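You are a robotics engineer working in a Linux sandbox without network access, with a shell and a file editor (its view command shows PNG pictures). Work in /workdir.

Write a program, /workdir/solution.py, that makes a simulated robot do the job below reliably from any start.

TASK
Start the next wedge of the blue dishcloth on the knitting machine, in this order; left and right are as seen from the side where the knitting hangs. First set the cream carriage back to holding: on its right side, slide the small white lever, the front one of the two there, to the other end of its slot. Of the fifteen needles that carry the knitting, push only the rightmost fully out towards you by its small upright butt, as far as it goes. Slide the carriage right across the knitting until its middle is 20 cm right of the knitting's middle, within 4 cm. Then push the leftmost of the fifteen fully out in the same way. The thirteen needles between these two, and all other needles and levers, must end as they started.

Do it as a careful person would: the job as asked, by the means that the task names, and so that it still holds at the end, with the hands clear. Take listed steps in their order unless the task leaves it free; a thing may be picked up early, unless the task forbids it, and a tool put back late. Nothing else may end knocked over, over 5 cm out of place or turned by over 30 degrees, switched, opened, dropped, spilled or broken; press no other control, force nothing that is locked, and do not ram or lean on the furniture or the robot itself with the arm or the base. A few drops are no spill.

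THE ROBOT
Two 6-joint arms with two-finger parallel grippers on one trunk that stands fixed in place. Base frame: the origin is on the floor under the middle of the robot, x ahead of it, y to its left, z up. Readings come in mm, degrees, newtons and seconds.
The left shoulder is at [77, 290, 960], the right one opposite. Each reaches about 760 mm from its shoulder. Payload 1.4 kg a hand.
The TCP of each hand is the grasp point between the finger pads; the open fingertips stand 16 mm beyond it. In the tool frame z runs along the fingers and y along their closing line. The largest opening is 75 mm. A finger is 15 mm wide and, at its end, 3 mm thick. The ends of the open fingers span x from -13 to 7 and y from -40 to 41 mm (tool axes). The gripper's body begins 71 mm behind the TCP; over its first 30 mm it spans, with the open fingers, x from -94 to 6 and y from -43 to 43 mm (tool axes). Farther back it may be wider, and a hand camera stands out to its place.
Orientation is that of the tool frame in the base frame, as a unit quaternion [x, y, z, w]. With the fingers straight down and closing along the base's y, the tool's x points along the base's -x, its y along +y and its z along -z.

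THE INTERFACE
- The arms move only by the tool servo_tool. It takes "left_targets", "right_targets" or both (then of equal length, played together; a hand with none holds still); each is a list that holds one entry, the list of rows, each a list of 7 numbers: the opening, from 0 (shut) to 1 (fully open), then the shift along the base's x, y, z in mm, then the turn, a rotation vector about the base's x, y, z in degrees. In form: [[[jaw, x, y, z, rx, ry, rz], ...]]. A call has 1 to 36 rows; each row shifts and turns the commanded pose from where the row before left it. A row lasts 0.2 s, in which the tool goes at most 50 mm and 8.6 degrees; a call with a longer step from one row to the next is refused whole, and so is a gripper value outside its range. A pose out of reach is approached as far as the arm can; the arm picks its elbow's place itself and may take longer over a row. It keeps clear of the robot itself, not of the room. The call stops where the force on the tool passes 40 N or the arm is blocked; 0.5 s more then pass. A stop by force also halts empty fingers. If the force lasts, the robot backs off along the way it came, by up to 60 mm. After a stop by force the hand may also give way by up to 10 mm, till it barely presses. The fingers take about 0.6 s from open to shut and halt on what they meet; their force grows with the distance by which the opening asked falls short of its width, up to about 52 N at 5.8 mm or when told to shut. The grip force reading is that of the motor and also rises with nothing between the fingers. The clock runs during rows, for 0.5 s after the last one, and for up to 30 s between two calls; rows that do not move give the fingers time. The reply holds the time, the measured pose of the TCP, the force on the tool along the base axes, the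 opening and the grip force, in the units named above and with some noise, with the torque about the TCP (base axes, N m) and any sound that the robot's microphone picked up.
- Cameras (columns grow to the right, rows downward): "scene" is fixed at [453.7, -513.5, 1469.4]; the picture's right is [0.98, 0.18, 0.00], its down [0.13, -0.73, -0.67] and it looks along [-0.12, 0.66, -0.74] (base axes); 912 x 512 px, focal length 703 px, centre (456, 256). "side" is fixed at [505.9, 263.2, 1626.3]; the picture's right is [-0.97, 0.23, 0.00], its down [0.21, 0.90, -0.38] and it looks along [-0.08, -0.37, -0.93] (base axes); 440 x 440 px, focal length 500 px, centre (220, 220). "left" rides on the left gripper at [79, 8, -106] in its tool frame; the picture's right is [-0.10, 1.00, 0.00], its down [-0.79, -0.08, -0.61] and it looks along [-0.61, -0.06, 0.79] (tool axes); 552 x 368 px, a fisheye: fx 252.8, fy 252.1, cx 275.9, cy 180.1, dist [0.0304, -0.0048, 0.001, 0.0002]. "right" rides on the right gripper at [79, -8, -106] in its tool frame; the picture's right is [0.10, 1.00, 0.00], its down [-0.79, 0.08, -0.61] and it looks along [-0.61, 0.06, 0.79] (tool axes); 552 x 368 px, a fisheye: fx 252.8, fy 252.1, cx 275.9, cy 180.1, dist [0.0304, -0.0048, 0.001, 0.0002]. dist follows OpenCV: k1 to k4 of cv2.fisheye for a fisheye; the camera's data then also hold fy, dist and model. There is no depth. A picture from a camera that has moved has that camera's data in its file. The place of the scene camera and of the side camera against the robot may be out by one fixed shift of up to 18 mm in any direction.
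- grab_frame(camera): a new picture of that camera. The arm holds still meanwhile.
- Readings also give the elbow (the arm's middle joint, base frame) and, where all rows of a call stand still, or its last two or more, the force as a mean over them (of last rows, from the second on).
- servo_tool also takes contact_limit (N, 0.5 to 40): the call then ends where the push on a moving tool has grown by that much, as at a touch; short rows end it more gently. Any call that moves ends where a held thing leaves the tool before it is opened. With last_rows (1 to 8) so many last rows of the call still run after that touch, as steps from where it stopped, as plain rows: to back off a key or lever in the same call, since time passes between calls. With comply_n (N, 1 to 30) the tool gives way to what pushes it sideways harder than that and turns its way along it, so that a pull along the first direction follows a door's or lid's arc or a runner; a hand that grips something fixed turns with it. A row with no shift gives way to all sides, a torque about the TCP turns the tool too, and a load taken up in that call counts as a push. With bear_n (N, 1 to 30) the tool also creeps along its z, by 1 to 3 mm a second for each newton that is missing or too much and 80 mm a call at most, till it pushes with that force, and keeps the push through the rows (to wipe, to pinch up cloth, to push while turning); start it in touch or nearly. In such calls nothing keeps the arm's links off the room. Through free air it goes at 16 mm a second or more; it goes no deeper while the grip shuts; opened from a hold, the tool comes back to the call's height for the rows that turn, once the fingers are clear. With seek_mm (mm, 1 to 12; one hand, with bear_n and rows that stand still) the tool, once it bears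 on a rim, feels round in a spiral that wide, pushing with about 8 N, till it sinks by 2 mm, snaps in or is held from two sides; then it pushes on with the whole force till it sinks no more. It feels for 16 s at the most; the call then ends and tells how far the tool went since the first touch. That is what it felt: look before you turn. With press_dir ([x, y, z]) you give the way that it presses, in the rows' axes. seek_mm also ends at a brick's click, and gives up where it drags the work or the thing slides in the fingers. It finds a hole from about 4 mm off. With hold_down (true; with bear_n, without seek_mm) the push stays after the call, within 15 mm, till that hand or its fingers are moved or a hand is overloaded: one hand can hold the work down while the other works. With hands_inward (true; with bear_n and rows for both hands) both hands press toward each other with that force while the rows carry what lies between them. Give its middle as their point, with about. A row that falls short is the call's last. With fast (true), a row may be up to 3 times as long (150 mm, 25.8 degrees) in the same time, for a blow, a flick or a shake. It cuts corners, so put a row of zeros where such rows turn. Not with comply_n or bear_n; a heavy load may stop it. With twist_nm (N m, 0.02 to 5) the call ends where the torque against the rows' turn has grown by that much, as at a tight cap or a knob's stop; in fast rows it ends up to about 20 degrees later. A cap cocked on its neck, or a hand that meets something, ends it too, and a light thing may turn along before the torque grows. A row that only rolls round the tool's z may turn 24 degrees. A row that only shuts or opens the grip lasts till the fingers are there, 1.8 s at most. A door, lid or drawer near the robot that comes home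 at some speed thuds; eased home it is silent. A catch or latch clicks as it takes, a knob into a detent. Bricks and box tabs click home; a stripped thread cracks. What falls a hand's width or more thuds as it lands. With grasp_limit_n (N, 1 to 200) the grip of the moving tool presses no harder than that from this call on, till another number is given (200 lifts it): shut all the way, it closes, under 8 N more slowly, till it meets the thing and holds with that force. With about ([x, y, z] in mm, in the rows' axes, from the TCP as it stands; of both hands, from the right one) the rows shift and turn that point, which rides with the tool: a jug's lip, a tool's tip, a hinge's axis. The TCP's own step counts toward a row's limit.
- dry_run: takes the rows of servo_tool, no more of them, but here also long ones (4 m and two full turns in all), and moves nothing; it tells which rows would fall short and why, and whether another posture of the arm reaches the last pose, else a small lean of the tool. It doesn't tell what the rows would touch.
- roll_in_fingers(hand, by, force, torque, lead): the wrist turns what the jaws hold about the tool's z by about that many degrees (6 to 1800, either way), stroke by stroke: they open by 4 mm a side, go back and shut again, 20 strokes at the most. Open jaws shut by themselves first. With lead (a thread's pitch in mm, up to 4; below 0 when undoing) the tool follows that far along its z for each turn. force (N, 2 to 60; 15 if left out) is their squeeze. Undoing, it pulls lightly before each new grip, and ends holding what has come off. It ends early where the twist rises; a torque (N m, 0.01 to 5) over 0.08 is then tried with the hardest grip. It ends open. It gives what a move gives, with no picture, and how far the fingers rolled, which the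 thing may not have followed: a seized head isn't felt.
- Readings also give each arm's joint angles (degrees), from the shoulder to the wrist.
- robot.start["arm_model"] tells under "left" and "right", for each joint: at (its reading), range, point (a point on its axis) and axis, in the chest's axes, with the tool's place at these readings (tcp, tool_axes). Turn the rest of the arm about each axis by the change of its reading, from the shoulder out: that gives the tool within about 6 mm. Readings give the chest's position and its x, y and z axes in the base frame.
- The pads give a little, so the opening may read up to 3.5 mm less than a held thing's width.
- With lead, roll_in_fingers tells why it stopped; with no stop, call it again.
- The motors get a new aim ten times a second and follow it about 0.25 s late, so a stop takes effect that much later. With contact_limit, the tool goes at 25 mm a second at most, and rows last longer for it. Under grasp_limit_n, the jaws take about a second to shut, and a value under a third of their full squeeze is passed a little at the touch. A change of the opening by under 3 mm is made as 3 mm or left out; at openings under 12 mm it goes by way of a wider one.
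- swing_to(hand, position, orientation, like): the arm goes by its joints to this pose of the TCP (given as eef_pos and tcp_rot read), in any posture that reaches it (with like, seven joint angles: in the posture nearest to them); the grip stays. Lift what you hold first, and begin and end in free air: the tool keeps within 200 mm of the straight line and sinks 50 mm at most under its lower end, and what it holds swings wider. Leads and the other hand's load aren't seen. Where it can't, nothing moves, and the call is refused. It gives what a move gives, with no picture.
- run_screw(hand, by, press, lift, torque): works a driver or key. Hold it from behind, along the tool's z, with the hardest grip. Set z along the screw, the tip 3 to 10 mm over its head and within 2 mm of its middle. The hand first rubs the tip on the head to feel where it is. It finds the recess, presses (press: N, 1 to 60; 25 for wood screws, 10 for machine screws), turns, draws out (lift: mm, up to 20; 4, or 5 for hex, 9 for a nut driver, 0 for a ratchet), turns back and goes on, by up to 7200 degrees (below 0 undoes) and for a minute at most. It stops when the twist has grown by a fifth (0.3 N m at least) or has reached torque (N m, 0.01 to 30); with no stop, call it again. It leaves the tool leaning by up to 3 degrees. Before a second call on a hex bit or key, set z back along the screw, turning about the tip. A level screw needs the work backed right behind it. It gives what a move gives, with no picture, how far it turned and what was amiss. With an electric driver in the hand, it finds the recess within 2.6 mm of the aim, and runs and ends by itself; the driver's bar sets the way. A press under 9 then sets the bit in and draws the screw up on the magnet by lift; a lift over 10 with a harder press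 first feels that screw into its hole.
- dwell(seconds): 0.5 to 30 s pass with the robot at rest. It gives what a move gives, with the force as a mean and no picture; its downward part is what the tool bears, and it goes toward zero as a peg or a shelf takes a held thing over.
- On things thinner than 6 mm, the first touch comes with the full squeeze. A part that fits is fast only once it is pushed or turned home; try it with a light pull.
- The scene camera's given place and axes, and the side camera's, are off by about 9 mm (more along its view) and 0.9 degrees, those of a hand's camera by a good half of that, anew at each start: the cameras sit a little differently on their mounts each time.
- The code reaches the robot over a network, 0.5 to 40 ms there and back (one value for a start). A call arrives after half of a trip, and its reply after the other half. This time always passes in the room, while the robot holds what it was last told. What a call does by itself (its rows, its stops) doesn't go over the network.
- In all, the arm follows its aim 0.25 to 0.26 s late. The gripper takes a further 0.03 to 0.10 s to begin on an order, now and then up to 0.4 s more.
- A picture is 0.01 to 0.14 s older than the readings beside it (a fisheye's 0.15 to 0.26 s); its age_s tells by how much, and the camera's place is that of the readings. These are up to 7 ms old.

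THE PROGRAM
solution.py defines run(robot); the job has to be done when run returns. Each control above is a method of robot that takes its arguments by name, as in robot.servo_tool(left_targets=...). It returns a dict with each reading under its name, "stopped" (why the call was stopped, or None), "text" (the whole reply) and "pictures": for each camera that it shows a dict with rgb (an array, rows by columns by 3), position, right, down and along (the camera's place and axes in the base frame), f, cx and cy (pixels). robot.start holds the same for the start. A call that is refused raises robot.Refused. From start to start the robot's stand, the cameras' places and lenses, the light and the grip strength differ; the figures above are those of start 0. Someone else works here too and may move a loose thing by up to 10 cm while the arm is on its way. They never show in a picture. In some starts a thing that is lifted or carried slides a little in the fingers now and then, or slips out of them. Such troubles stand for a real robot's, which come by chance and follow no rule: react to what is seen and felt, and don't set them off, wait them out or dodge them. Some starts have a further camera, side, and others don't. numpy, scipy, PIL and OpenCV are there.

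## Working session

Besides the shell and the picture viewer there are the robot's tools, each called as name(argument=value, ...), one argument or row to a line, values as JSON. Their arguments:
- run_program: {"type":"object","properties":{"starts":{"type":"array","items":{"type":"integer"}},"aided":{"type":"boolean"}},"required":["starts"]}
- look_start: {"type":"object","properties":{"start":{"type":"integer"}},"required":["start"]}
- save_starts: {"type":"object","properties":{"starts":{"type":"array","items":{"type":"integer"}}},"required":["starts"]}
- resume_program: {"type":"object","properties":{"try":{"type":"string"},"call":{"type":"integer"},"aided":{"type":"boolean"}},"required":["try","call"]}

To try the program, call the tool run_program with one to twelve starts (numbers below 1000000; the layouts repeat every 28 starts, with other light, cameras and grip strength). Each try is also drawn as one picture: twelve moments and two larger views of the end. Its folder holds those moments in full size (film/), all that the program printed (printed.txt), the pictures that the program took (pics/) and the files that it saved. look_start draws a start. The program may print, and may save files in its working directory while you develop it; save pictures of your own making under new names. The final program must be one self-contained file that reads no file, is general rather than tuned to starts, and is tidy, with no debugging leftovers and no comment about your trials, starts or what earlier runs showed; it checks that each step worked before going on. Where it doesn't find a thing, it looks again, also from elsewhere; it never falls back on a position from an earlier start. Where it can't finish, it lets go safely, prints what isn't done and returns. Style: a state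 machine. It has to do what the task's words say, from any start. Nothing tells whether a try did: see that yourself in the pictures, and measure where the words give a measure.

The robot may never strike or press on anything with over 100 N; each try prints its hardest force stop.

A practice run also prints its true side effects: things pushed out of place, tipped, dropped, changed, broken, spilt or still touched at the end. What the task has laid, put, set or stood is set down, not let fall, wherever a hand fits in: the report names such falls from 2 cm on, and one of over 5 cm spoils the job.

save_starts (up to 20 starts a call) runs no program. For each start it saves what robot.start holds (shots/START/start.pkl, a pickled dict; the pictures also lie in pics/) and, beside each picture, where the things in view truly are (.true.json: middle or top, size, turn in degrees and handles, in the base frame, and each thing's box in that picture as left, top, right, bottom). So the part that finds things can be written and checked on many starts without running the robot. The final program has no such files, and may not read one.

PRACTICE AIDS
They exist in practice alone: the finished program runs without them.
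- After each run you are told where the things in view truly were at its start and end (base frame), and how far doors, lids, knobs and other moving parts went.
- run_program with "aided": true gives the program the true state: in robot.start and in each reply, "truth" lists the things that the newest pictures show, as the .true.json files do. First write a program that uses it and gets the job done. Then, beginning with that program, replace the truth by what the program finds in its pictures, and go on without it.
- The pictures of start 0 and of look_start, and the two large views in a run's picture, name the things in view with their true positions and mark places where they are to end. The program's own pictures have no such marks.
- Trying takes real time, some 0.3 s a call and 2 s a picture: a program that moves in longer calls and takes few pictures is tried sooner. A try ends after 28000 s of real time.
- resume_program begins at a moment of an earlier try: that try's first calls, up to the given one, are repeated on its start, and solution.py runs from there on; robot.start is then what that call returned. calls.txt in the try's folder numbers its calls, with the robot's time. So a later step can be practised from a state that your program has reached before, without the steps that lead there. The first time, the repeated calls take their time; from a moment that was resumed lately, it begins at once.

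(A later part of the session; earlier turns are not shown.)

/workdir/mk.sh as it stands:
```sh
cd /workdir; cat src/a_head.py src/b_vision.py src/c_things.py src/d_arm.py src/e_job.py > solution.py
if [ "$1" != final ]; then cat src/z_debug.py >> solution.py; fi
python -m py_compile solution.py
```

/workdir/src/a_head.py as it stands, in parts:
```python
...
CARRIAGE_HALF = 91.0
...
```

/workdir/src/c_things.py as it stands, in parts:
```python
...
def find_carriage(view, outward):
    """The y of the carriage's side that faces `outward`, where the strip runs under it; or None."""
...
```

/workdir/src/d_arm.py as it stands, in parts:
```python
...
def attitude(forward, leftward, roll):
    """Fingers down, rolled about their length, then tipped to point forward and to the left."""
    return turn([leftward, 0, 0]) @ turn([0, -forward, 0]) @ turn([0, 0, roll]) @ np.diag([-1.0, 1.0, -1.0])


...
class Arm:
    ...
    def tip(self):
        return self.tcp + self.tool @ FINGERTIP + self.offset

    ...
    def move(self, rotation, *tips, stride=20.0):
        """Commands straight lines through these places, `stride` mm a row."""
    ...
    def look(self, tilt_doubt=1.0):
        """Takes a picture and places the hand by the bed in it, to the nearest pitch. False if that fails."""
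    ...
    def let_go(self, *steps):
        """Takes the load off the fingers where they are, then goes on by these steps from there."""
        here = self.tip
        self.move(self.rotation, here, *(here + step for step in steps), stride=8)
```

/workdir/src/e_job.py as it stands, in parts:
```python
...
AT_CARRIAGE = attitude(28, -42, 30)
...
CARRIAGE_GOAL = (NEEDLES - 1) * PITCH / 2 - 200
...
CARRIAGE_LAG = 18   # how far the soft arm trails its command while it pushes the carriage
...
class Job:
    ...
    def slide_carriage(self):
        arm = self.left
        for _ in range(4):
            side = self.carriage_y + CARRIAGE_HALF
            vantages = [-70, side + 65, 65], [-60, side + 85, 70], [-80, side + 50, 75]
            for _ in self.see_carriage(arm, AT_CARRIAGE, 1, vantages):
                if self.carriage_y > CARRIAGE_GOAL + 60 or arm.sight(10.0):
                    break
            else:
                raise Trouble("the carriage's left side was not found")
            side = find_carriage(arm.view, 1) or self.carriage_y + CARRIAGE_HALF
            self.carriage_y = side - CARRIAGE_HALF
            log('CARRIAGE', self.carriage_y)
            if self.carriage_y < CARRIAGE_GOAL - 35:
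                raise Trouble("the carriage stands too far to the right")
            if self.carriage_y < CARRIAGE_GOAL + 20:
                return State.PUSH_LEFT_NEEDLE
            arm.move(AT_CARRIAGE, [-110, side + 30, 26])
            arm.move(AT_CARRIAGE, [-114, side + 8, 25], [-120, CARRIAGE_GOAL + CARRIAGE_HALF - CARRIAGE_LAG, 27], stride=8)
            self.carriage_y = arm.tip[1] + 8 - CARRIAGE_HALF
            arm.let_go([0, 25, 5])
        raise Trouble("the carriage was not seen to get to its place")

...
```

View /workdir/runs/011_start5/film.png

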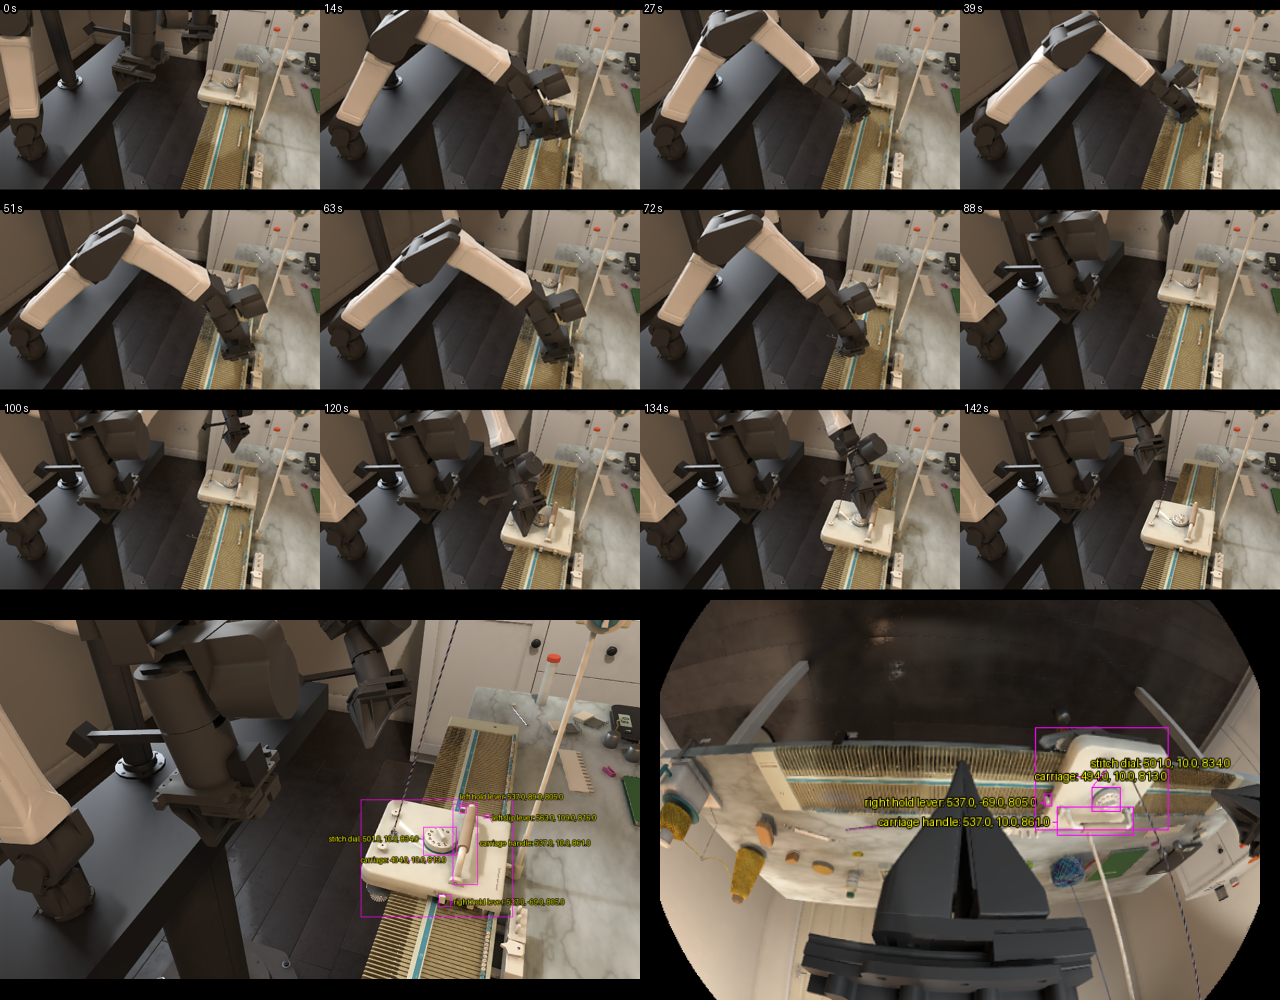

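```bash
cd /workdir; ls runs/011_start5/film runs/011_start5/pics | head -70; sed -n 68,80p runs/011_start5/calls.txt | cut -c1-400; for s in 2 3 4; do echo == $s; grep -n -A12 "^CARRIAGE" runs/011_start$s/log.txt | head -16; done; cat dev/lk.py
```

```text
runs/011_start5/film:
00_0s.png
01_14s.png
02_27s.png
03_39s.png
04_51s.png
05_63s.png
06_72s.png
07_88s.png
08_100s.png
09_120s.png
10_134s.png
11_142s.png

runs/011_start5/pics:
000_left.json
000_left.png
000_right.json
000_right.png
000_scene.json
000_scene.png
000_side.json
000_side.png
004_right.json
004_right.png
007_right.json
007_right.png
010_right.json
010_right.png
013_right.json
013_right.png
015_right.json
015_right.png
018_right.json
018_right.png
020_right.json
020_right.png
022_right.json
022_right.png
025_right.json
025_right.png
036_right.json
036_right.png
040_right.json
040_right.png
044_right.json
044_right.png
047_right.json
047_right.png
051_right.json
051_right.png
055_right.json
055_right.png
057_right.json
057_right.png
059_right.json
059_right.png
062_right.json
062_right.png
065_right.json
065_right.png
072_left.json
072_left.png
076_left.json
076_left.png
078_left.json
078_left.png
081_left.json
081_left.png
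084_left.json
68 99.8 s servo_tool
69 99.8 s grab_frame
70 102.3 s servo_tool
71 102.3 s grab_frame
72 104.3 s servo_tool
73 112.1 s servo_tool
74 117.4 s servo_tool
75 120.0 s servo_tool
76 121.7 s servo_tool
77 121.7 s grab_frame
78 123.5 s servo_tool
79 123.5 s grab_frame
80 125.1 s servo_tool
== 2
58:CARRIAGE 269.6802626593877
59-#72 l to [-110. 390.7 26. ] miss [-1.7 -0.2 -1.2] sag [0. 0. 0.]
60-#74 l to [-120. -81.5 27. ] miss [12. 12.6 -3.2] sag [0. 0. 0.]
61-#75 l to [-108. -43.9 28.8] miss [ 0.2 1.2 -2.5] sag [0. 0. 0.]
62-#76 l to [-70. 4.1 65. ] miss [ 1.4 1.4 -1.5] sag [0. 0. 0.] | look [-69.9 7.6 64.8] jump [-1.3 2. 1.3]
63-FIND_CARRIAGE -71.8 | look [-69.9 7.6 64.9] jump [-0. 0. 0.1] sight True -6.5
64-FIND_CARRIAGE -78.3
65:CARRIAGE -169.25979124045327
66-#79 l to [-25. 101. 45.] miss [ 0.5 1.3 -2. ] sag [0. 0. 0.] | look [-21.3 100.1 43.5] jump [ 3.2 -2.1 0.6]
67-BUTT_PLACES [0.6]
68-#81 l to [ 8.6 94.6 42. ] miss [-0.1 1.9 -1.2] sag [0. 0. 0.]
69-#82 l to [ 8.6 89.6 24. ] miss [-0. 1.6 -3. ] sag [0. 0. 0.] | look [10.7 94.1 20.2] jump [ 2.1 3. -0.8]
70-#84 l to [ 8.6 94.6 35. ] miss [0.2 0.5 1.5] sag [-0. 1.3 -2.4]
71-#85 l to [ 8.6 89.6 17. ] miss [-0.2 0.6 -0.1] sag [-0. 1.3 -2.4] | look [ 8.3 90.1 17.4] jump [-0. -0.1 0.4]
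72-#87 l to [ 8.6 94.6 23. ] miss [-3.9 0.2 -5.9] sag [-0.2 1.7 -2.5]
73-#88 l to [ 8.6 89.6 5. ] miss [-1.4 1.2 0.1] sag [-0.2 1.7 -2.5] | look [ 7. 90.9 4.9] jump [-0.2 0.1 -0.2]
== 3
56:CARRIAGE 262.5267065488116
57-#69 l to [-110. 383.5 26. ] miss [-2. -1.6 -0.3] sag [0. 0. 0.]
58-#71 l to [-120. -81.5 27. ] miss [13. 14.7 -1.9] sag [0. 0. 0.]
59-#72 l to [-107. -41.8 30.1] miss [ 1. 2. -0.8] sag [0. 0. 0.]
60-#73 l to [-70. 6.2 65. ] miss [ 2.2 0.5 -0.6] sag [0. 0. 0.] | look [-67. 8.5 61.1] jump [ 0.9 1.8 -3.3]
61-FIND_CARRIAGE -69.1 | look [-66.9 8.5 61.1] jump [ 0. -0. 0.] sight True 6.5
62-FIND_CARRIAGE -62.6
63:CARRIAGE -153.61922382099505
64-#76 l to [-25. 101. 45.] miss [ 1.8 1.9 -1.6] sag [0. 0. 0.] | look [-24.7 101. 47.8] jump [-1.5 -1.9 4.5]
65-BUTT_PLACES [0.4]
66-#78 l to [ 8.3 94.6 42. ] miss [ 0.6 1.5 -1.2] sag [0. 0. 0.]
67-#79 l to [ 8.3 89.6 24. ] miss [ 0. 2.2 -2.3] sag [0. 0. 0.] | look [ 9.8 94.8 21.5] jump [ 1.4 3. -0.2]
68-#81 l to [ 8.3 94.6 35. ] miss [-0.2 0.3 -1.7] sag [ 0. 1.8 -1.8]
69-#82 l to [ 8.3 89.6 17. ] miss [-0.5 2.7 0.8] sag [ 0. 1.8 -1.8] | look [ 7.9 92.2 17.6] jump [ 0.1 -0.1 -0.2]
70-#84 l to [ 8.3 94.6 23. ] miss [ 1.6 -1.6 3.3] sag [-0.4 3.9 -1.2]
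71-#85 l to [ 8.3 89.6 5. ] miss [ 0.1 -2.4 -0.3] sag [-0.4 3.9 -1.2] | look [ 8.3 87.6 4.8] jump [-0.1 0.3 0.1]
== 4
57:CARRIAGE 282.6947359705639
58-#71 l to [-110. 403.7 26. ] miss [-1.5 -0.7 -0.2] sag [0. 0. 0.]
59-#73 l to [-120. -81.5 27. ] miss [12.5 9.9 1. ] sag [0. 0. 0.]
60-#74 l to [-107.5 -46.6 33. ] miss [-1. 0.1 -2.1] sag [0. 0. 0.]
61-#75 l to [-70. 1.4 65. ] miss [2.3 1.9 0.9] sag [0. 0. 0.] | look [-67.4 6.1 55.2] jump [ 0.3 2.8 -10.7]
62-FIND_CARRIAGE -72.3 | look [-67.3 6.1 55.2] jump [0. 0. 0.] sight True -6.5
63-FIND_CARRIAGE -78.7
64:CARRIAGE -169.7356193273127
65-#78 l to [-25. 101. 45.] miss [ 2. -0.9 -0.8] sag [0. 0. 0.] | look [-26.3 97.3 49.6] jump [-3.3 -2.8 5.5] sight True 6.5
66-BUTT_PLACES [0.1]
67-#80 l to [ 8.1 94.6 42. ] miss [ 1.5 -1.1 0.6] sag [0. 0. 0.]
68-#81 l to [ 8.1 89.6 24. ] miss [ 0. 0.7 -2.5] sag [0. 0. 0.] | look [ 9.4 93.4 21.1] jump [ 1.3 3.1 -0.5] sight True -6.5
69-#83 l to [ 8.1 94.6 35. ] miss [-0.9 -0.5 -1.1] sag [ 0. 0.6 -2. ]
70-#84 l to [ 8.1 89.6 17. ] miss [-0.4 -0.4 -0.1] sag [ 0. 0.6 -2. ] | look [ 7.9 89.3 17. ] jump [0.2 0.1 0.1]
71-#86 l to [ 8.1 94.6 23. ] miss [-2.8 -1.4 -3. ] sag [-0.3 0.3 -2. ]
72-#87 l to [ 8.1 89.6 5. ] miss [-1.9 0.4 -0.7] sag [-0.3 0.3 -2. ] | look [ 5.8 89.6 4.7] jump [-0.4 -0.4 0.4] sight UNDECIDED 0.0
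import sys,pickle
for f in 'a_head','b_vision','c_things': exec(open(f'src/{f}.py').read())
import glob
run=glob.glob(f'runs/{sys.argv[1]}*')[0];L=pickle.load(open(run+'/looks.pkl','rb'))
half=int(sys.argv[2]);cols=int(sys.argv[3]);ims=[]
for c in map(int,sys.argv[4:]):
    e=[e for e in L if e['call']>=c][0]
    v=View(e['pic'],e['axes'],e['position']);u=v.project(e['tip']).round().astype(int)
    S=max(1,200//half)
    im=np.pad(e['pic']['rgb'],((300,300),(300,300),(0,0)))[300+u[1]-half:300+u[1]+half,300+u[0]-half:300+u[0]+half]
    im=cv2.resize(im,None,fx=S,fy=S,interpolation=cv2.INTER_CUBIC)[...,::-1].copy()
    def mark(p,col):
        q=((v.project(p)-u+half+.5)*S-.5).round().astype(int);cv2.circle(im,tuple(int(a) for a in q),2,col,-1)
    mark(e['tip'],(0,0,255))
    for k in(0,14): mark([0,k*6.5,7.4],(0,255,0))
    cv2.putText(im,f"{e['call']} {e['tip'].round(1)}",(5,16),0,.5,(0,255,255),1);ims.append(im)
while len(ims)%cols: ims.append(np.zeros_like(ims[0]))
cv2.imwrite('view/lk.png',np.vstack([np.hstack(ims[i:i+cols]) for i in range(0,len(ims),cols)]))
```

```bash
cd /workdir; python - <<'E'
import cv2,numpy as np,glob
fs=sorted(glob.glob('runs/011_start5/pics/*_left.png'));print(fs)
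a=[cv2.imread(f) for f in fs[5:9]]
cv2.imwrite('view/a.png',np.vstack([np.hstack(a[:2]),np.hstack(a[2:])]))
E
cat shots/5/pics/000_scene.true.json | head -c 2500
```

```text
['runs/011_start5/pics/000_left.png', 'runs/011_start5/pics/072_left.png', 'runs/011_start5/pics/076_left.png', 'runs/011_start5/pics/078_left.png', 'runs/011_start5/pics/081_left.png', 'runs/011_start5/pics/084_left.png', 'runs/011_start5/pics/086_left.png', 'runs/011_start5/pics/094_left.png', 'runs/011_start5/pics/096_left.png', 'runs/011_start5/pics/098_left.png', 'runs/011_start5/pics/102_left.png', 'runs/011_start5/pics/104_left.png', 'runs/011_start5/pics/106_left.png', 'runs/011_start5/pics/110_left.png', 'runs/011_start5/pics/112_left.png', 'runs/011_start5/pics/114_left.png']
{"time_s": 0.0, "things": [{"name": "right hold lever", "centre": [524.0, 147.0, 805.0], "handles": [[511.0, 121.0, 820.0]], "moves": "slides", "axis": [-1.0, 0.0, 0.0], "now": 13.0, "shut_open": [0.0, 13.0], "box": [645, 260, 662, 275]}, {"name": "first left needle", "centre": [533.0, -47.0, 795.0], "handles": [[570.0, -47.0, 800.0]], "moves": "slides", "axis": [-1.0, 0.0, 0.0], "now": 22.2, "shut_open": [0.0, 70.0], "box": [677, 384, 683, 393]}, {"name": "carriage", "centre": [494.0, 226.0, 813.0], "handles": [[398.0, 226.0, 817.0]], "moves": "slides", "axis": [0.0, -1.0, 0.0], "now": -276.0, "shut_open": [-440.0, 440.0], "box": [562, 170, 741, 289]}, {"name": "fifteenth left needle", "centre": [533.0, 44.0, 795.0], "handles": [[570.0, 44.0, 800.0]], "moves": "slides", "axis": [-1.0, 0.0, 0.0], "now": 22.5, "shut_open": [0.0, 70.0]}, {"name": "stitch dial", "centre": [501.0, 226.0, 834.0], "handles": [[501.0, 226.0, 845.0]], "moves": "turns", "axis": [0.0, 0.0, 1.0], "pivot": [501.0, 226.0, 830.0], "now": 120.0, "shut_open":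 [0.0, 240.0], "box": [636, 193, 675, 224]}, {"name": "carriage handle", "centre": [537.0, 226.0, 861.0], "handles": [[537.0, 226.0, 867.0]], "moves": "turns", "axis": [0.0, 1.0, 0.0], "pivot": [537.0, 226.0, 831.0], "now": 0.0, "shut_open": [0.0, 80.0], "box": [673, 167, 699, 252]}, {"name": "left hold lever", "centre": [537.0, 304.0, 805.0], "handles": [[524.0, 330.0, 820.0]], "moves": "slides", "axis": [-1.0, 0.0, 0.0], "now": 0.0, "shut_open": [0.0, 13.0], "box": [678, 177, 684, 183]}, {"name": "right slip lever", "centre": [563.0, 127.0, 816.0], "handles": [[563.0, 125.0, 819.0]], "moves": "slides", "axis": [-1.0, 0.0, 0.0], "now": 0.0, "shut_open": [0.0, 13.0], "box": [689, 269, 698, 279]}, {"name": "nineteenth left needle", "centre": [556.0, 70.0, 795.0], "moves": "slides", "axis": [-1.0, 0.0, 0.0], "now": 0.0, "shut_open": [0.0, 70.0]}, {"name": "fourteenth left needle", "centre": [533.0, 38.0, 795.0], "handles": [[570.0, 38.0, 800.0]], "moves": "slides", "axis": [-1.0, 0.0, 0.0], "now": 22.2, "shut_open": [0.0, 70.0]}, {"name": "eighteenth left needle", "centre": [556.0, 64.0, 795.0], "moves": "slides", "axis": [-1.0, 0.0, 0.0], "now": 0.0, "shut_open": [0.0, 70.0]}, {"name": "thirteenth left needle", "centre": [533.0, 31.0, 795.0], "handles": [[570.0, 31.0, 800.0]], "moves": "slides", "axis": [-1.0, 0.0, 0.0], "now": 22.2, "shut_open": [0.0, 70.0]}, {"name": "seventeenth left needle", "centre": [556.0, 57.0, 795.0], "moves":
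```

View /workdir/view/a.png

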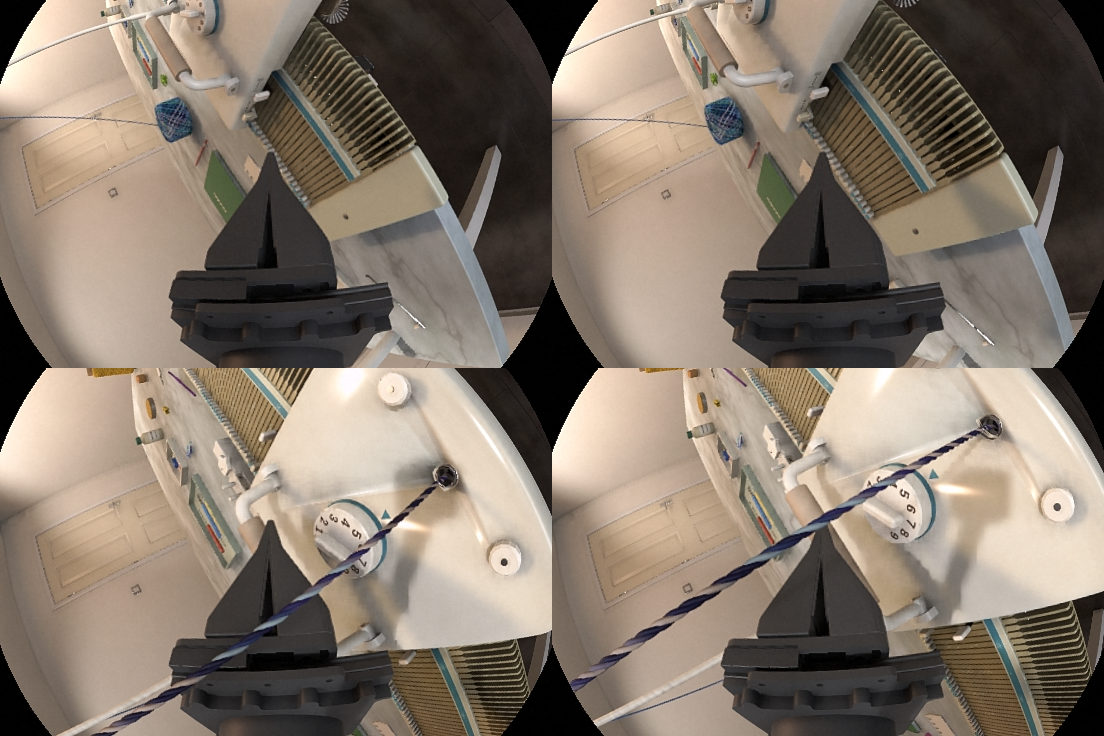

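View /workdir/runs/011_start5/film/09_120s.png

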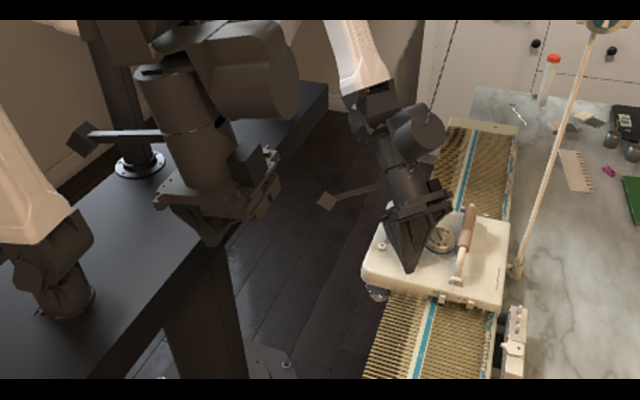

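```bash
cd /workdir; python - <<'E'
for f in 'a_head','b_vision','c_things','d_arm': exec(open(f'src/{f}.py').read())
R=attitude(28,-42,30);print(R.round(2));print('other corner',R@[-17.3,0,0],'cam',R@[72,8,-122], 'body',R@[-101,0,-87],R@[-101,43,-87],R@[-101,-43,-87])
E
python - <<'E'
import re
p='/workdir/src/e_job.py';s=open(p).read()
old=s[s.index("            arm.move(AT_CARRIAGE, [-110, side + 30, 26])"):s.index("            arm.let_go([0, 25, 5])")]
new='''            arm.move(AT_CARRIAGE, [-110, side + 25, 22])
            arm.look(3.0)
            end = CARRIAGE_GOAL + CARRIAGE_HALF - CARRIAGE_LAG
            for y in np.linspace(side, end, int((side - end) / 70) + 2)[1:]:
                arm.move(AT_CARRIAGE, [-116, y, 21], stride=8)
                if arm.look(3.0):
                    find_carriage(arm.view, 1)
            self.carriage_y = arm.tip[1] + 8 - CARRIAGE_HALF
'''
open(p,'w').write(s.replace(old,new))
E
sh mk.sh
```

```text
[[-0.76 -0.44  0.47]
 [-0.64  0.49 -0.59]
 [ 0.03 -0.75 -0.66]]
other corner [13.22853229 11.13469036 -0.56089569] cam [-115.86248432   29.62968484   76.35421733] body [ 36.38613365 116.40622723  53.81114699] [ 17.4027604  137.32630351  21.39229525] [55.36950689 95.48615095 86.22999874]
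```

run_program(
  starts=[5,4],
)

```text
start 5: the program ran to its end; ended at 166 s after 121 calls; force stops 0; side effects: none; picture: runs/012_start5/film.png
truly, at the start (base frame, mm): right hold lever middle [524.0, 147.0, 805.0], slid to 13.0 (shut 0.0, open 13.0); first left needle middle [533.0, -47.0, 795.0], slid to 22.2 (shut 0.0, open 70.0); carriage middle [494.0, 226.0, 813.0], slid to -276.0 (shut -440.0, open 440.0); fifteenth left needle middle [533.0, 44.0, 795.0], slid to 22.5 (shut 0.0, open 70.0); stitch dial middle [501.0, 226.0, 834.0], turned to 120.0 degrees (shut 0.0, open 240.0); carriage handle middle [537.0, 226.0, 861.0], turned to 0.0 degrees (shut 0.0, open 80.0); left hold lever middle [537.0, 304.0, 805.0], slid to 0.0 (shut 0.0, open 13.0); right slip lever middle [563.0, 127.0, 816.0], slid to 0.0 (shut 0.0, open 13.0); nineteenth left needle middle [556.0, 70.0, 795.0], slid to 0.0 (shut 0.0, open 70.0); fourteenth left needle middle [533.0, 38.0, 795.0], slid to 22.2 (shut 0.0, open 70.0); eighteenth left needle middle [556.0, 64.0, 795.0], slid to 0.0 (shut 0.0, open 70.0); thirteenth left needle middle [533.0, 31.0, 795.0], slid to 22.2 (shut 0.0, open 70.0); seventeenth left needle middle [556.0, 57.0, 795.0], slid to 0.0 (shut 0.0, open 70.0); twelfth left needle middle [533.0, 25.0, 795.0], slid to 22.2 (shut 0.0, open 70.0); sixteenth left needle middle [556.0, 51.0, 795.0], slid to 0.0 (shut 0.0, open 70.0); knitting middle [457.0, -2.0, 756.0], its own corners [[449.0, 25.0, 718.0], [458.0, -53.0, 745.0], [458.0, -50.0, 781.0], [458.0, 46.0, 781.0]], 20% lying open
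truly, at the end (base frame, mm): right hold lever middle [537.0, -280.0, 805.0], slid to 0.0 (shut 0.0, open 13.0); first left needle middle [486.0, -47.0, 795.0], slid to 69.5 (shut 0.0, open 70.0); carriage middle [494.0, -201.0, 813.0], slid to 151.4 (shut -440.0, open 440.0); fifteenth left needle middle [486.0, 44.0, 795.0], slid to 69.5 (shut 0.0, open 70.0); fifteenth left needle latch middle [421.0, 44.0, 790.0], turned to 16.2 degrees (shut 14.0, open 172.0); eleventh left needle latch middle [468.0, 18.0, 790.0], turned to 16.9 degrees (shut 14.0, open 172.0); ninth left needle latch middle [468.0, 5.0, 790.0], turned to 16.4 degrees (shut 14.0, open 172.0); eighth left needle latch middle [468.0, -1.0, 790.0], turned to 17.0 degrees (shut 14.0, open 172.0); seventh left needle latch middle [468.0, -8.0, 790.0], turned to 16.8 degrees (shut 14.0, open 172.0); sixth left needle latch middle [468.0, -14.0, 790.0], turned to 14.7 degrees (shut 14.0, open 172.0); fifth left needle latch middle [468.0, -21.0, 790.0], turned to 16.4 degrees (shut 14.0, open 172.0); first left needle latch middle [430.0, -47.0, 790.0], turned to 169.6 degrees (shut 14.0, open 172.0); fourth left needle latch middle [468.0, -27.0, 790.0], turned to 14.7 degrees (shut 14.0, open 172.0); fourteenth left needle middle [533.0, 38.0, 795.0], slid to 22.2 (shut 0.0, open 70.0); knitting middle [457.0, -2.0, 756.0], its own corners [[449.0, 25.0, 718.0], [458.0, -53.0, 745.0], [458.0, -50.0, 781.0], [458.0, 46.0, 781.0]], 20% lying open; third left needle latch middle [468.0, -34.0, 790.0], turned to 16.9 degrees (shut 14.0, open 172.0)
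truly, parts that move: right hold lever slides from 0 (shut) to 13 (open) mm: 13 at the start, -0 to 13 on the way, 0 at the end; first left needle slides from 0 (shut) to 70 (open) mm: 22.2 at the start, 22.2 to 69.5 on the way, 69.5 at the end; carriage slides from -440 (shut) to 440 (open) mm: -276 at the start, -276.2 to 151.4 on the way, 151.4 at the end; fifteenth left needle slides from 0 (shut) to 70 (open) mm: 22.5 at the start, 17 to 69.5 on the way, 69.5 at the end; stitch dial turns from 0 (shut) to 240 (open) degrees: 120 at the start, 120 to 120 on the way, 120 at the end; carriage handle turns from 0 (shut) to 80 (open) degrees: 0 at the start, 0 to 0 on the way, 0 at the end; left hold lever slides from 0 (shut) to 13 (open) mm: 0 at the start, 0 to 0 on the way, 0 at the end; right slip lever slides from 0 (shut) to 13 (open) mm: 0 at the start, 0 to 0 on the way, 0 at the end
The next wedge is started.

start 4: the program ran to its end; ended at 170 s after 125 calls; force stops 0; side effects: none; picture: runs/012_start4/film.png
truly, at the start (base frame, mm): right hold lever middle [524.0, 197.0, 805.0], slid to 13.0 (shut 0.0, open 13.0); first left needle middle [533.0, 3.0, 795.0], slid to 22.2 (shut 0.0, open 70.0); carriage middle [494.0, 276.0, 813.0], slid to -276.0 (shut -440.0, open 440.0); stitch dial middle [501.0, 276.0, 834.0], turned to 120.0 degrees (shut 0.0, open 240.0); carriage handle middle [537.0, 276.0, 861.0], turned to 0.0 degrees (shut 0.0, open 80.0); left hold lever middle [537.0, 354.0, 805.0], slid to 0.0 (shut 0.0, open 13.0); right slip lever middle [563.0, 177.0, 816.0], slid to 0.0 (shut 0.0, open 13.0); sixteenth left needle middle [556.0, 101.0, 795.0], slid to 0.0 (shut 0.0, open 70.0); knitting middle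 [457.0, 48.0, 756.0], its own corners [[449.0, 75.0, 718.0], [458.0, -3.0, 745.0], [458.0, 0.0, 781.0], [458.0, 96.0, 781.0]], 20% lying open; cast-on comb middle [456.0, 20.0, 720.0], turned -90.0 degrees; twelfth right needle middle [556.0, -75.0, 795.0], slid to 0.0 (shut 0.0, open 70.0); eleventh right needle middle [556.0, -68.0, 795.0], slid to 0.0 (shut 0.0, open 70.0); thirteenth right needle middle [556.0, -81.0, 795.0], slid to 0.0 (shut 0.0, open 70.0); tenth right needle middle [556.0, -62.0, 795.0], slid to 0.0 (shut 0.0, open 70.0); fourteenth right needle middle [556.0, -88.0, 795.0], slid to 0.0 (shut 0.0, open 70.0); ninth right needle middle [556.0, -55.0, 795.0], slid to 0.0 (shut 0.0, open 70.0)
truly, at the end (base frame, mm): first left needle middle [486.0, 3.0, 795.0], slid to 69.5 (shut 0.0, open 70.0); carriage middle [494.0, -167.0, 813.0], slid to 166.6 (shut -440.0, open 440.0); fifteenth left needle middle [486.0, 94.0, 795.0], slid to 69.5 (shut 0.0, open 70.0); fifteenth left needle latch middle [421.0, 94.0, 790.0], turned to 16.2 degrees (shut 14.0, open 172.0); eleventh left needle latch middle [468.0, 68.0, 790.0], turned to 16.9 degrees (shut 14.0, open 172.0); tenth left needle latch middle [468.0, 62.0, 790.0], turned to 17.1 degrees (shut 14.0, open 172.0); ninth left needle latch middle [468.0, 55.0, 790.0], turned to 16.4 degrees (shut 14.0, open 172.0); eighth left needle latch middle [468.0, 49.0, 790.0], turned to 17.0 degrees (shut 14.0, open 172.0); seventh left needle latch middle [468.0, 42.0, 790.0], turned to 17.0 degrees (shut 14.0, open 172.0); sixth left needle latch middle [468.0, 36.0, 790.0], turned to 16.4 degrees (shut 14.0, open 172.0); fifth left needle latch middle [468.0, 29.0, 790.0], turned to 16.3 degrees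 (shut 14.0, open 172.0); first left needle latch middle [430.0, 3.0, 790.0], turned to 169.6 degrees (shut 14.0, open 172.0); fourth left needle latch middle [468.0, 23.0, 790.0], turned to 16.4 degrees (shut 14.0, open 172.0); fourteenth left needle middle [533.0, 88.0, 795.0], slid to 22.2 (shut 0.0, open 70.0); knitting middle [457.0, 48.0, 756.0], its own corners [[449.0, 75.0, 718.0], [458.0, -3.0, 745.0], [458.0, 0.0, 781.0], [458.0, 96.0, 781.0]], 20% lying open; third left needle latch middle [468.0, 16.0, 790.0], turned to 16.9 degrees (shut 14.0, open 172.0)
truly, parts that move: right hold lever slides from 0 (shut) to 13 (open) mm: 13 at the start, -0 to 13 on the way, 0 at the end; first left needle slides from 0 (shut) to 70 (open) mm: 22.2 at the start, 22.2 to 69.5 on the way, 69.5 at the end; carriage slides from -440 (shut) to 440 (open) mm: -276 at the start, -276.1 to 166.6 on the way, 166.6 at the end; stitch dial turns from 0 (shut) to 240 (open) degrees: 120 at the start, 120 to 120 on the way, 120 at the end; carriage handle turns from 0 (shut) to 80 (open) degrees: 0 at the start, 0 to 0 on the way, 0 at the end; left hold lever slides from 0 (shut) to 13 (open) mm: 0 at the start, 0 to 0 on the way, 0 at the end; right slip lever slides from 0 (shut) to 13 (open) mm: 0 at the start, 0 to 0 on the way, 0 at the end; sixteenth left needle slides from 0 (shut) to 70 (open) mm: 0 at the start, 0 to 0 on the way, 0 at the end
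The next wedge is started.
```

```bash
cd /workdir; for s in 5 4; do echo == $s; grep -A26 "^CARRIAGE" runs/012_start$s/log.txt | head -24; done; python dev/lk.py 012_start5 180 3 73 75 77 79 81 83
```

```text
== 5
CARRIAGE 255.77542601733626
#75 l to [-110. 371.8 22. ] miss [ 0.2 -1.2 -0.8] sag [0. 0. 0.] | look FAILED jump [0. 0. 0.]
#77 l to [-116. 285.6 21. ] miss [ 7.1 11.6 -1.7] sag [0. 0. 0.] | look FAILED jump [0. 0. 0.]
#79 l to [-116. 224.4 21. ] miss [ 6.1 11.8 -2.7] sag [0. 0. 0.] | look FAILED jump [0. 0. 0.]
#81 l to [-116. 163.2 21. ] miss [ 9.2 18.6 -4.3] sag [0. 0. 0.] | look FAILED jump [0. 0. 0.]
#83 l to [-116. 102. 21.] miss [17.7 29.6 -7.4] sag [0. 0. 0.] | look FAILED jump [0. 0. 0.]
#85 l to [-116. 40.9 21. ] miss [17.9 23.8 -7.6] sag [0. 0. 0.] | look FAILED jump [0. 0. 0.]
#87 l to [-116. -20.3 21. ] miss [10.4 14.2 -4.5] sag [0. 0. 0.] | look FAILED jump [0. 0. 0.]
#89 l to [-116. -81.5 21. ] miss [10.4 11.8 -4.4] sag [0. 0. 0.] | look FAILED jump [0. 0. 0.]
#91 l to [-105.6 -44.7 21.6] miss [ 0.2 1.8 -1.6] sag [0. 0. 0.]
#92 l to [-70. 3.3 65. ] miss [ 0.9 1.6 -0.6] sag [0. 0. 0.] | look [-66.7 4.4 73.8] jump [ 2.4 -0.5 9.4]
FIND_CARRIAGE -75.3 | look [-66.7 4.4 73.8] jump [0. 0. 0.] sight True 6.5
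FIND_CARRIAGE -68.7
CARRIAGE -159.7387434390448
#95 l to [-25. 101. 45.] miss [ 0.5 1.2 -1.7] sag [0. 0. 0.] | look [-21.5 101.3 45.1] jump [ 3. -0.9 1.8] sight UNDECIDED 0.0
#97 l to [ 0. 61. 45.] miss [ 1. 1.4 -0.9] sag [0. 0. 0.] | look [ 2.5 63.8 43.3] jump [ 1.5 1.4 -0.8]
BUTT_PLACES [0.1]
#99 l to [ 8.1 94.6 42. ] miss [-0.1 1.3 -3.7] sag [0. 0. 0.]
#100 l to [ 8.1 89.6 24. ] miss [-0.3 1.2 -1.6] sag [0. 0. 0.] | look [ 8.3 91.8 22.4] jump [0.5 1.1 0.1]
#102 l to [ 8.1 94.6 35. ] miss [-3.1 0.1 -3.8] sag [-0.2 0.9 -1.3]
#103 l to [ 8.1 89.6 17. ] miss [-0.2 1.1 -0.6] sag [-0.2 0.9 -1.3] | look [ 7.9 90.7 16.6] jump [-0.1 0. 0.2]
#105 l to [ 8.1 94.6 23. ] miss [-3.3 0.5 -4.5] sag [-0.4 1.8 -1.8]
#106 l to [ 8.1 89.6 5. ] miss [-0.9 -0.5 -0. ] sag [-0.4 1.8 -1.8] | look [ 7. 89.2 4.8] jump [-0.1 0.1 -0.2]
LANDED True left [ 7. -1.8 4.8]
== 4
CARRIAGE 282.4668475223274
#71 l to [-110. 398.5 22. ] miss [-1.2 -0.6 -0.4] sag [0. 0. 0.] | look FAILED jump [0. 0. 0.]
#73 l to [-116. 308.5 21. ] miss [ 7.8 13.6 1.9] sag [0. 0. 0.] | look FAILED jump [0. 0. 0.]
#75 l to [-116. 243.5 21. ] miss [ 8. 10.6 2.5] sag [0. 0. 0.] | look FAILED jump [0. 0. 0.]
#77 l to [-116. 178.5 21. ] miss [11.9 18.3 0.5] sag [0. 0. 0.] | look FAILED jump [0. 0. 0.]
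#79 l to [-116. 113.5 21. ] miss [21.9 28. 1.7] sag [0. 0. 0.] | look FAILED jump [0. 0. 0.]
#81 l to [-116. 48.5 21. ] miss [21. 13.6 3.5] sag [0. 0. 0.] | look FAILED jump [0. 0. 0.]
#83 l to [-116. -16.5 21. ] miss [15.8 9.6 4.8] sag [0. 0. 0.] | look FAILED jump [0. 0. 0.]
#85 l to [-116. -81.5 21. ] miss [15. 6.9 6.3] sag [0. 0. 0.] | look FAILED jump [0. 0. 0.]
#87 l to [-101. -49.6 32.3] miss [ 0.9 0.6 -3.2] sag [0. 0. 0.]
#88 l to [-70. -1.6 65. ] miss [ 2.1 -0.5 -0.3] sag [0. 0. 0.] | look [-67.9 0.5 54.7] jump [ -0. 2.6 -10. ]
FIND_CARRIAGE -75.7 | look [-67.9 0.5 54.7] jump [0. 0. 0.] sight True -6.5
FIND_CARRIAGE -82.2
CARRIAGE -173.1743296548811
#91 l to [-25. 101. 45.] miss [ 2.4 0.9 -0.5] sag [0. 0. 0.] | look [-25.6 98.7 49.9] jump [-3. -3.2 5.3] sight True 13.0
BUTT_PLACES [0.4]
#93 l to [ 8.3 94.6 42. ] miss [ 3.1 0.5 -0.6] sag [0. 0. 0.]
#94 l to [ 8.3 89.6 24. ] miss [ 0.6 0.7 -2.9] sag [0. 0. 0.] | look [10.1 87.3 20.7] jump [ 1.2 -3. -0.4] sight UNDECIDED 0.0
LANDED False left [10.1 -3.7 20.7]
#96 l to [11.1 87.3 45.7] miss [3.1 1.3 1.5] sag [ 0.5 0.5 -2.3]
#97 l to [-25. 101. 45.] miss [ 0.4 0. -0.4] sag [ 0.5 0.5 -2.3] | look [-25.8 98.1 44. ] jump [-1.2 -3. -0.7] sight UNDECIDED 0.0
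#99 l to [ 0. 61. 45.] miss [ 1.5 0.4 -0.4] sag [ 0.5 0.5 -2.3] | look [ 3. 58.2 44.8] jump [ 1.5 -3.2 0.2]
BUTT_PLACES [0.1]
#101 l to [ 8.1 94.6 42. ] miss [ 0.1 0.1 -1.1] sag [ 0.5 0.5 -2.3]
```

View /workdir/view/lk.png

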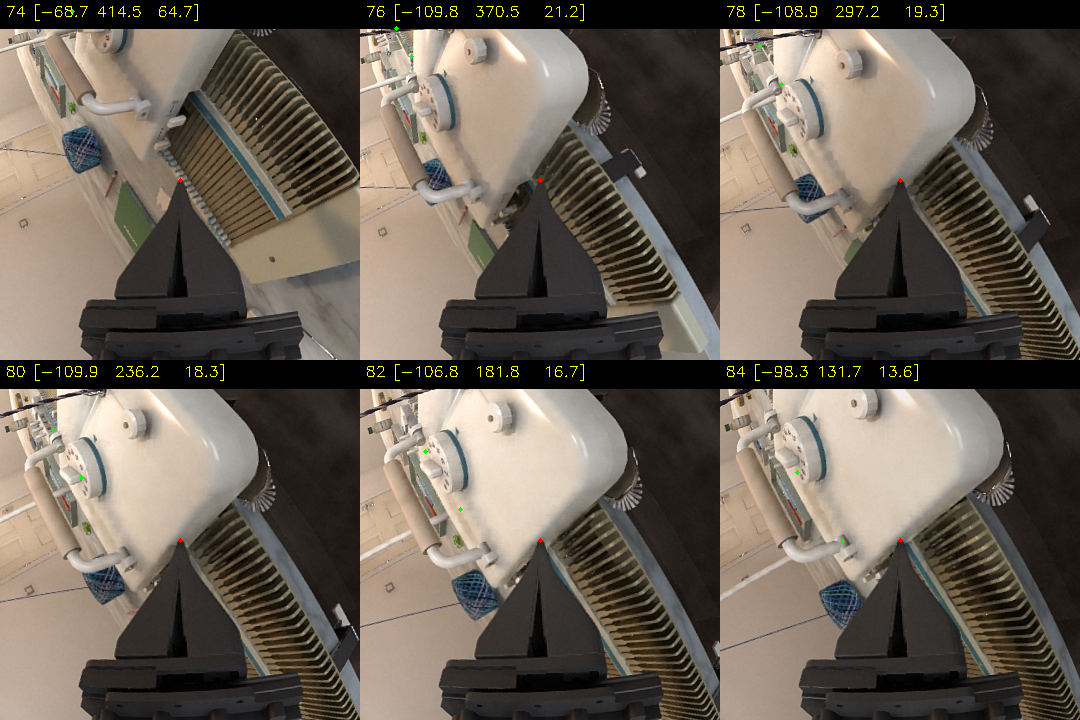

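```bash
cd /workdir; sed -n '/^#88 l/,$p' runs/012_start4/log.txt; cat dev/ev.py; grep -c UNDEC runs/01[12]*/log.txt
```

```text
#88 l to [-70. -1.6 65. ] miss [ 2.1 -0.5 -0.3] sag [0. 0. 0.] | look [-67.9 0.5 54.7] jump [ -0. 2.6 -10. ]
FIND_CARRIAGE -75.7 | look [-67.9 0.5 54.7] jump [0. 0. 0.] sight True -6.5
FIND_CARRIAGE -82.2
CARRIAGE -173.1743296548811
#91 l to [-25. 101. 45.] miss [ 2.4 0.9 -0.5] sag [0. 0. 0.] | look [-25.6 98.7 49.9] jump [-3. -3.2 5.3] sight True 13.0
BUTT_PLACES [0.4]
#93 l to [ 8.3 94.6 42. ] miss [ 3.1 0.5 -0.6] sag [0. 0. 0.]
#94 l to [ 8.3 89.6 24. ] miss [ 0.6 0.7 -2.9] sag [0. 0. 0.] | look [10.1 87.3 20.7] jump [ 1.2 -3. -0.4] sight UNDECIDED 0.0
LANDED False left [10.1 -3.7 20.7]
#96 l to [11.1 87.3 45.7] miss [3.1 1.3 1.5] sag [ 0.5 0.5 -2.3]
#97 l to [-25. 101. 45.] miss [ 0.4 0. -0.4] sag [ 0.5 0.5 -2.3] | look [-25.8 98.1 44. ] jump [-1.2 -3. -0.7] sight UNDECIDED 0.0
#99 l to [ 0. 61. 45.] miss [ 1.5 0.4 -0.4] sag [ 0.5 0.5 -2.3] | look [ 3. 58.2 44.8] jump [ 1.5 -3.2 0.2]
BUTT_PLACES [0.1]
#101 l to [ 8.1 94.6 42. ] miss [ 0.1 0.1 -1.1] sag [ 0.5 0.5 -2.3]
#102 l to [ 8.1 89.6 24. ] miss [ 0.1 2.1 -0.6] sag [ 0.5 0.5 -2.3] | look [ 7.8 90.9 24. ] jump [-0.4 -0.8 0.6]
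#104 l to [ 8.1 94.6 35. ] miss [-0.7 0.8 -1.3] sag [ 0.6 2.2 -2.8]
#105 l to [ 8.1 89.6 17. ] miss [-0.1 -0.6 -1.6] sag [ 0.6 2.2 -2.8] | look [ 8.1 89.1 15.5] jump [0.1 0.1 0.1]
#107 l to [ 8.1 94.6 23. ] miss [-1.8 -1.6 -2.9] sag [ 0.5 1.7 -4.1]
#108 l to [ 8.1 89.6 5. ] miss [-0. -0.6 0.2] sag [ 0.5 1.7 -4.1] | look [ 8.3 89.2 5. ] jump [ 0.2 0.2 -0.1]
LANDED True left [ 8.3 -1.8 5. ]
#110 l to [ 0.1 89.6 1. ] miss [4.6 0.3 4.9] sag [ 0.5 1.2 -4. ] | look [ 4.5 89.7 4.6] jump [-0.2 -0.2 -1.3]
#112 l to [-11.9 89.6 0. ] miss [4.9 1.4 4.3] sag [ 0.5 1.2 -4. ] | look [-6.6 91.3 4.6] jump [0.3 0.3 0.4]
#114 l to [-59.5 85.6 0. ] miss [8.5 6.7 4.3] sag [ 0.5 1.2 -4. ] | look [-51. 93.1 4.6] jump [0.1 0.8 0.2]
#116 l to [-50. 93.1 29.6] miss [3.1 2. 4.1] sag [ 0.5 1.2 -4. ]
#117 l to [-25. 101. 45.] miss [1. 0.4 2.1] sag [ 0.5 1.2 -4. ] | look [-25.1 104.4 48.3] jump [-1.1 3. 1.2] sight UNDECIDED 0.0
#119 l to [ 0. 61. 45.] miss [ 3.2 -0.2 3.7] sag [ 0.5 1.2 -4. ] | look [ 4.4 63.9 47.6] jump [ 1.2 3.1 -1.1] sight True -6.5
BUTT_PLACES [-47.9]
#121 l to [-25. 101. 45.] miss [2. 1.1 3.9] sag [ 0.5 1.2 -4. ] | look [-24.6 105.4 48.7] jump [-1.5 3.2 -0.2] sight True -6.5
BUTT_PLACES [ nan 0.4 0.4 0.4 0.6 0.6 0.4 0.4 0.6 0.4 0.6 0.4 0.1 0.4 -47.4]
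#123 l to [ 0. 61. 45.] miss [3.2 0.6 4. ] sag [ 0.5 1.2 -4. ] | look [ 4.8 64.4 49.1] jump [1.5 2.8 0.1]
BUTT_PLACES [-47.4 0.4 0.4 0.4 0.4 0.4 0.4 0.4 0.4 0.4 0.1 0.1 0.1 0.1 -47.6]
#125 l to [-220. 174.4 130. ] miss [2.5 0.7 4.8] sag [ 0.5 1.2 -4. ]
import sys,pickle,glob
for f in 'a_head','b_vision','c_things': exec(open(f'src/{f}.py').read())
run=glob.glob(f'runs/{sys.argv[1]}*')[0];L=pickle.load(open(run+'/looks.pkl','rb'))
for e in L:
    if len(sys.argv)>2 and e['call'] not in map(int,sys.argv[2:]):continue
    if not e['ok'] or not -40<e['tip'][1]<130: continue
    v=View(e['pic'],e['axes'],e['position'],e['mask']);slots=np.arange(-6,21)
    xs,b=butt_map(v,slots);m=np.nan_to_num(b).max(1);h=np.isnan(b[:,xs==0][:,0])
    print(e['call'],e['side'][0],e['tip'].round(),' '.join(('|' if s in(0,15) else '')+f"{round(100*a)}"+('h' if k else '') for s,a,k in zip(slots,m,h)))
runs/011_start2/log.txt:0
runs/011_start3/log.txt:0
runs/011_start4/log.txt:2
runs/011_start5/log.txt:0
runs/012_start4/log.txt:4
runs/012_start5/log.txt:1
```

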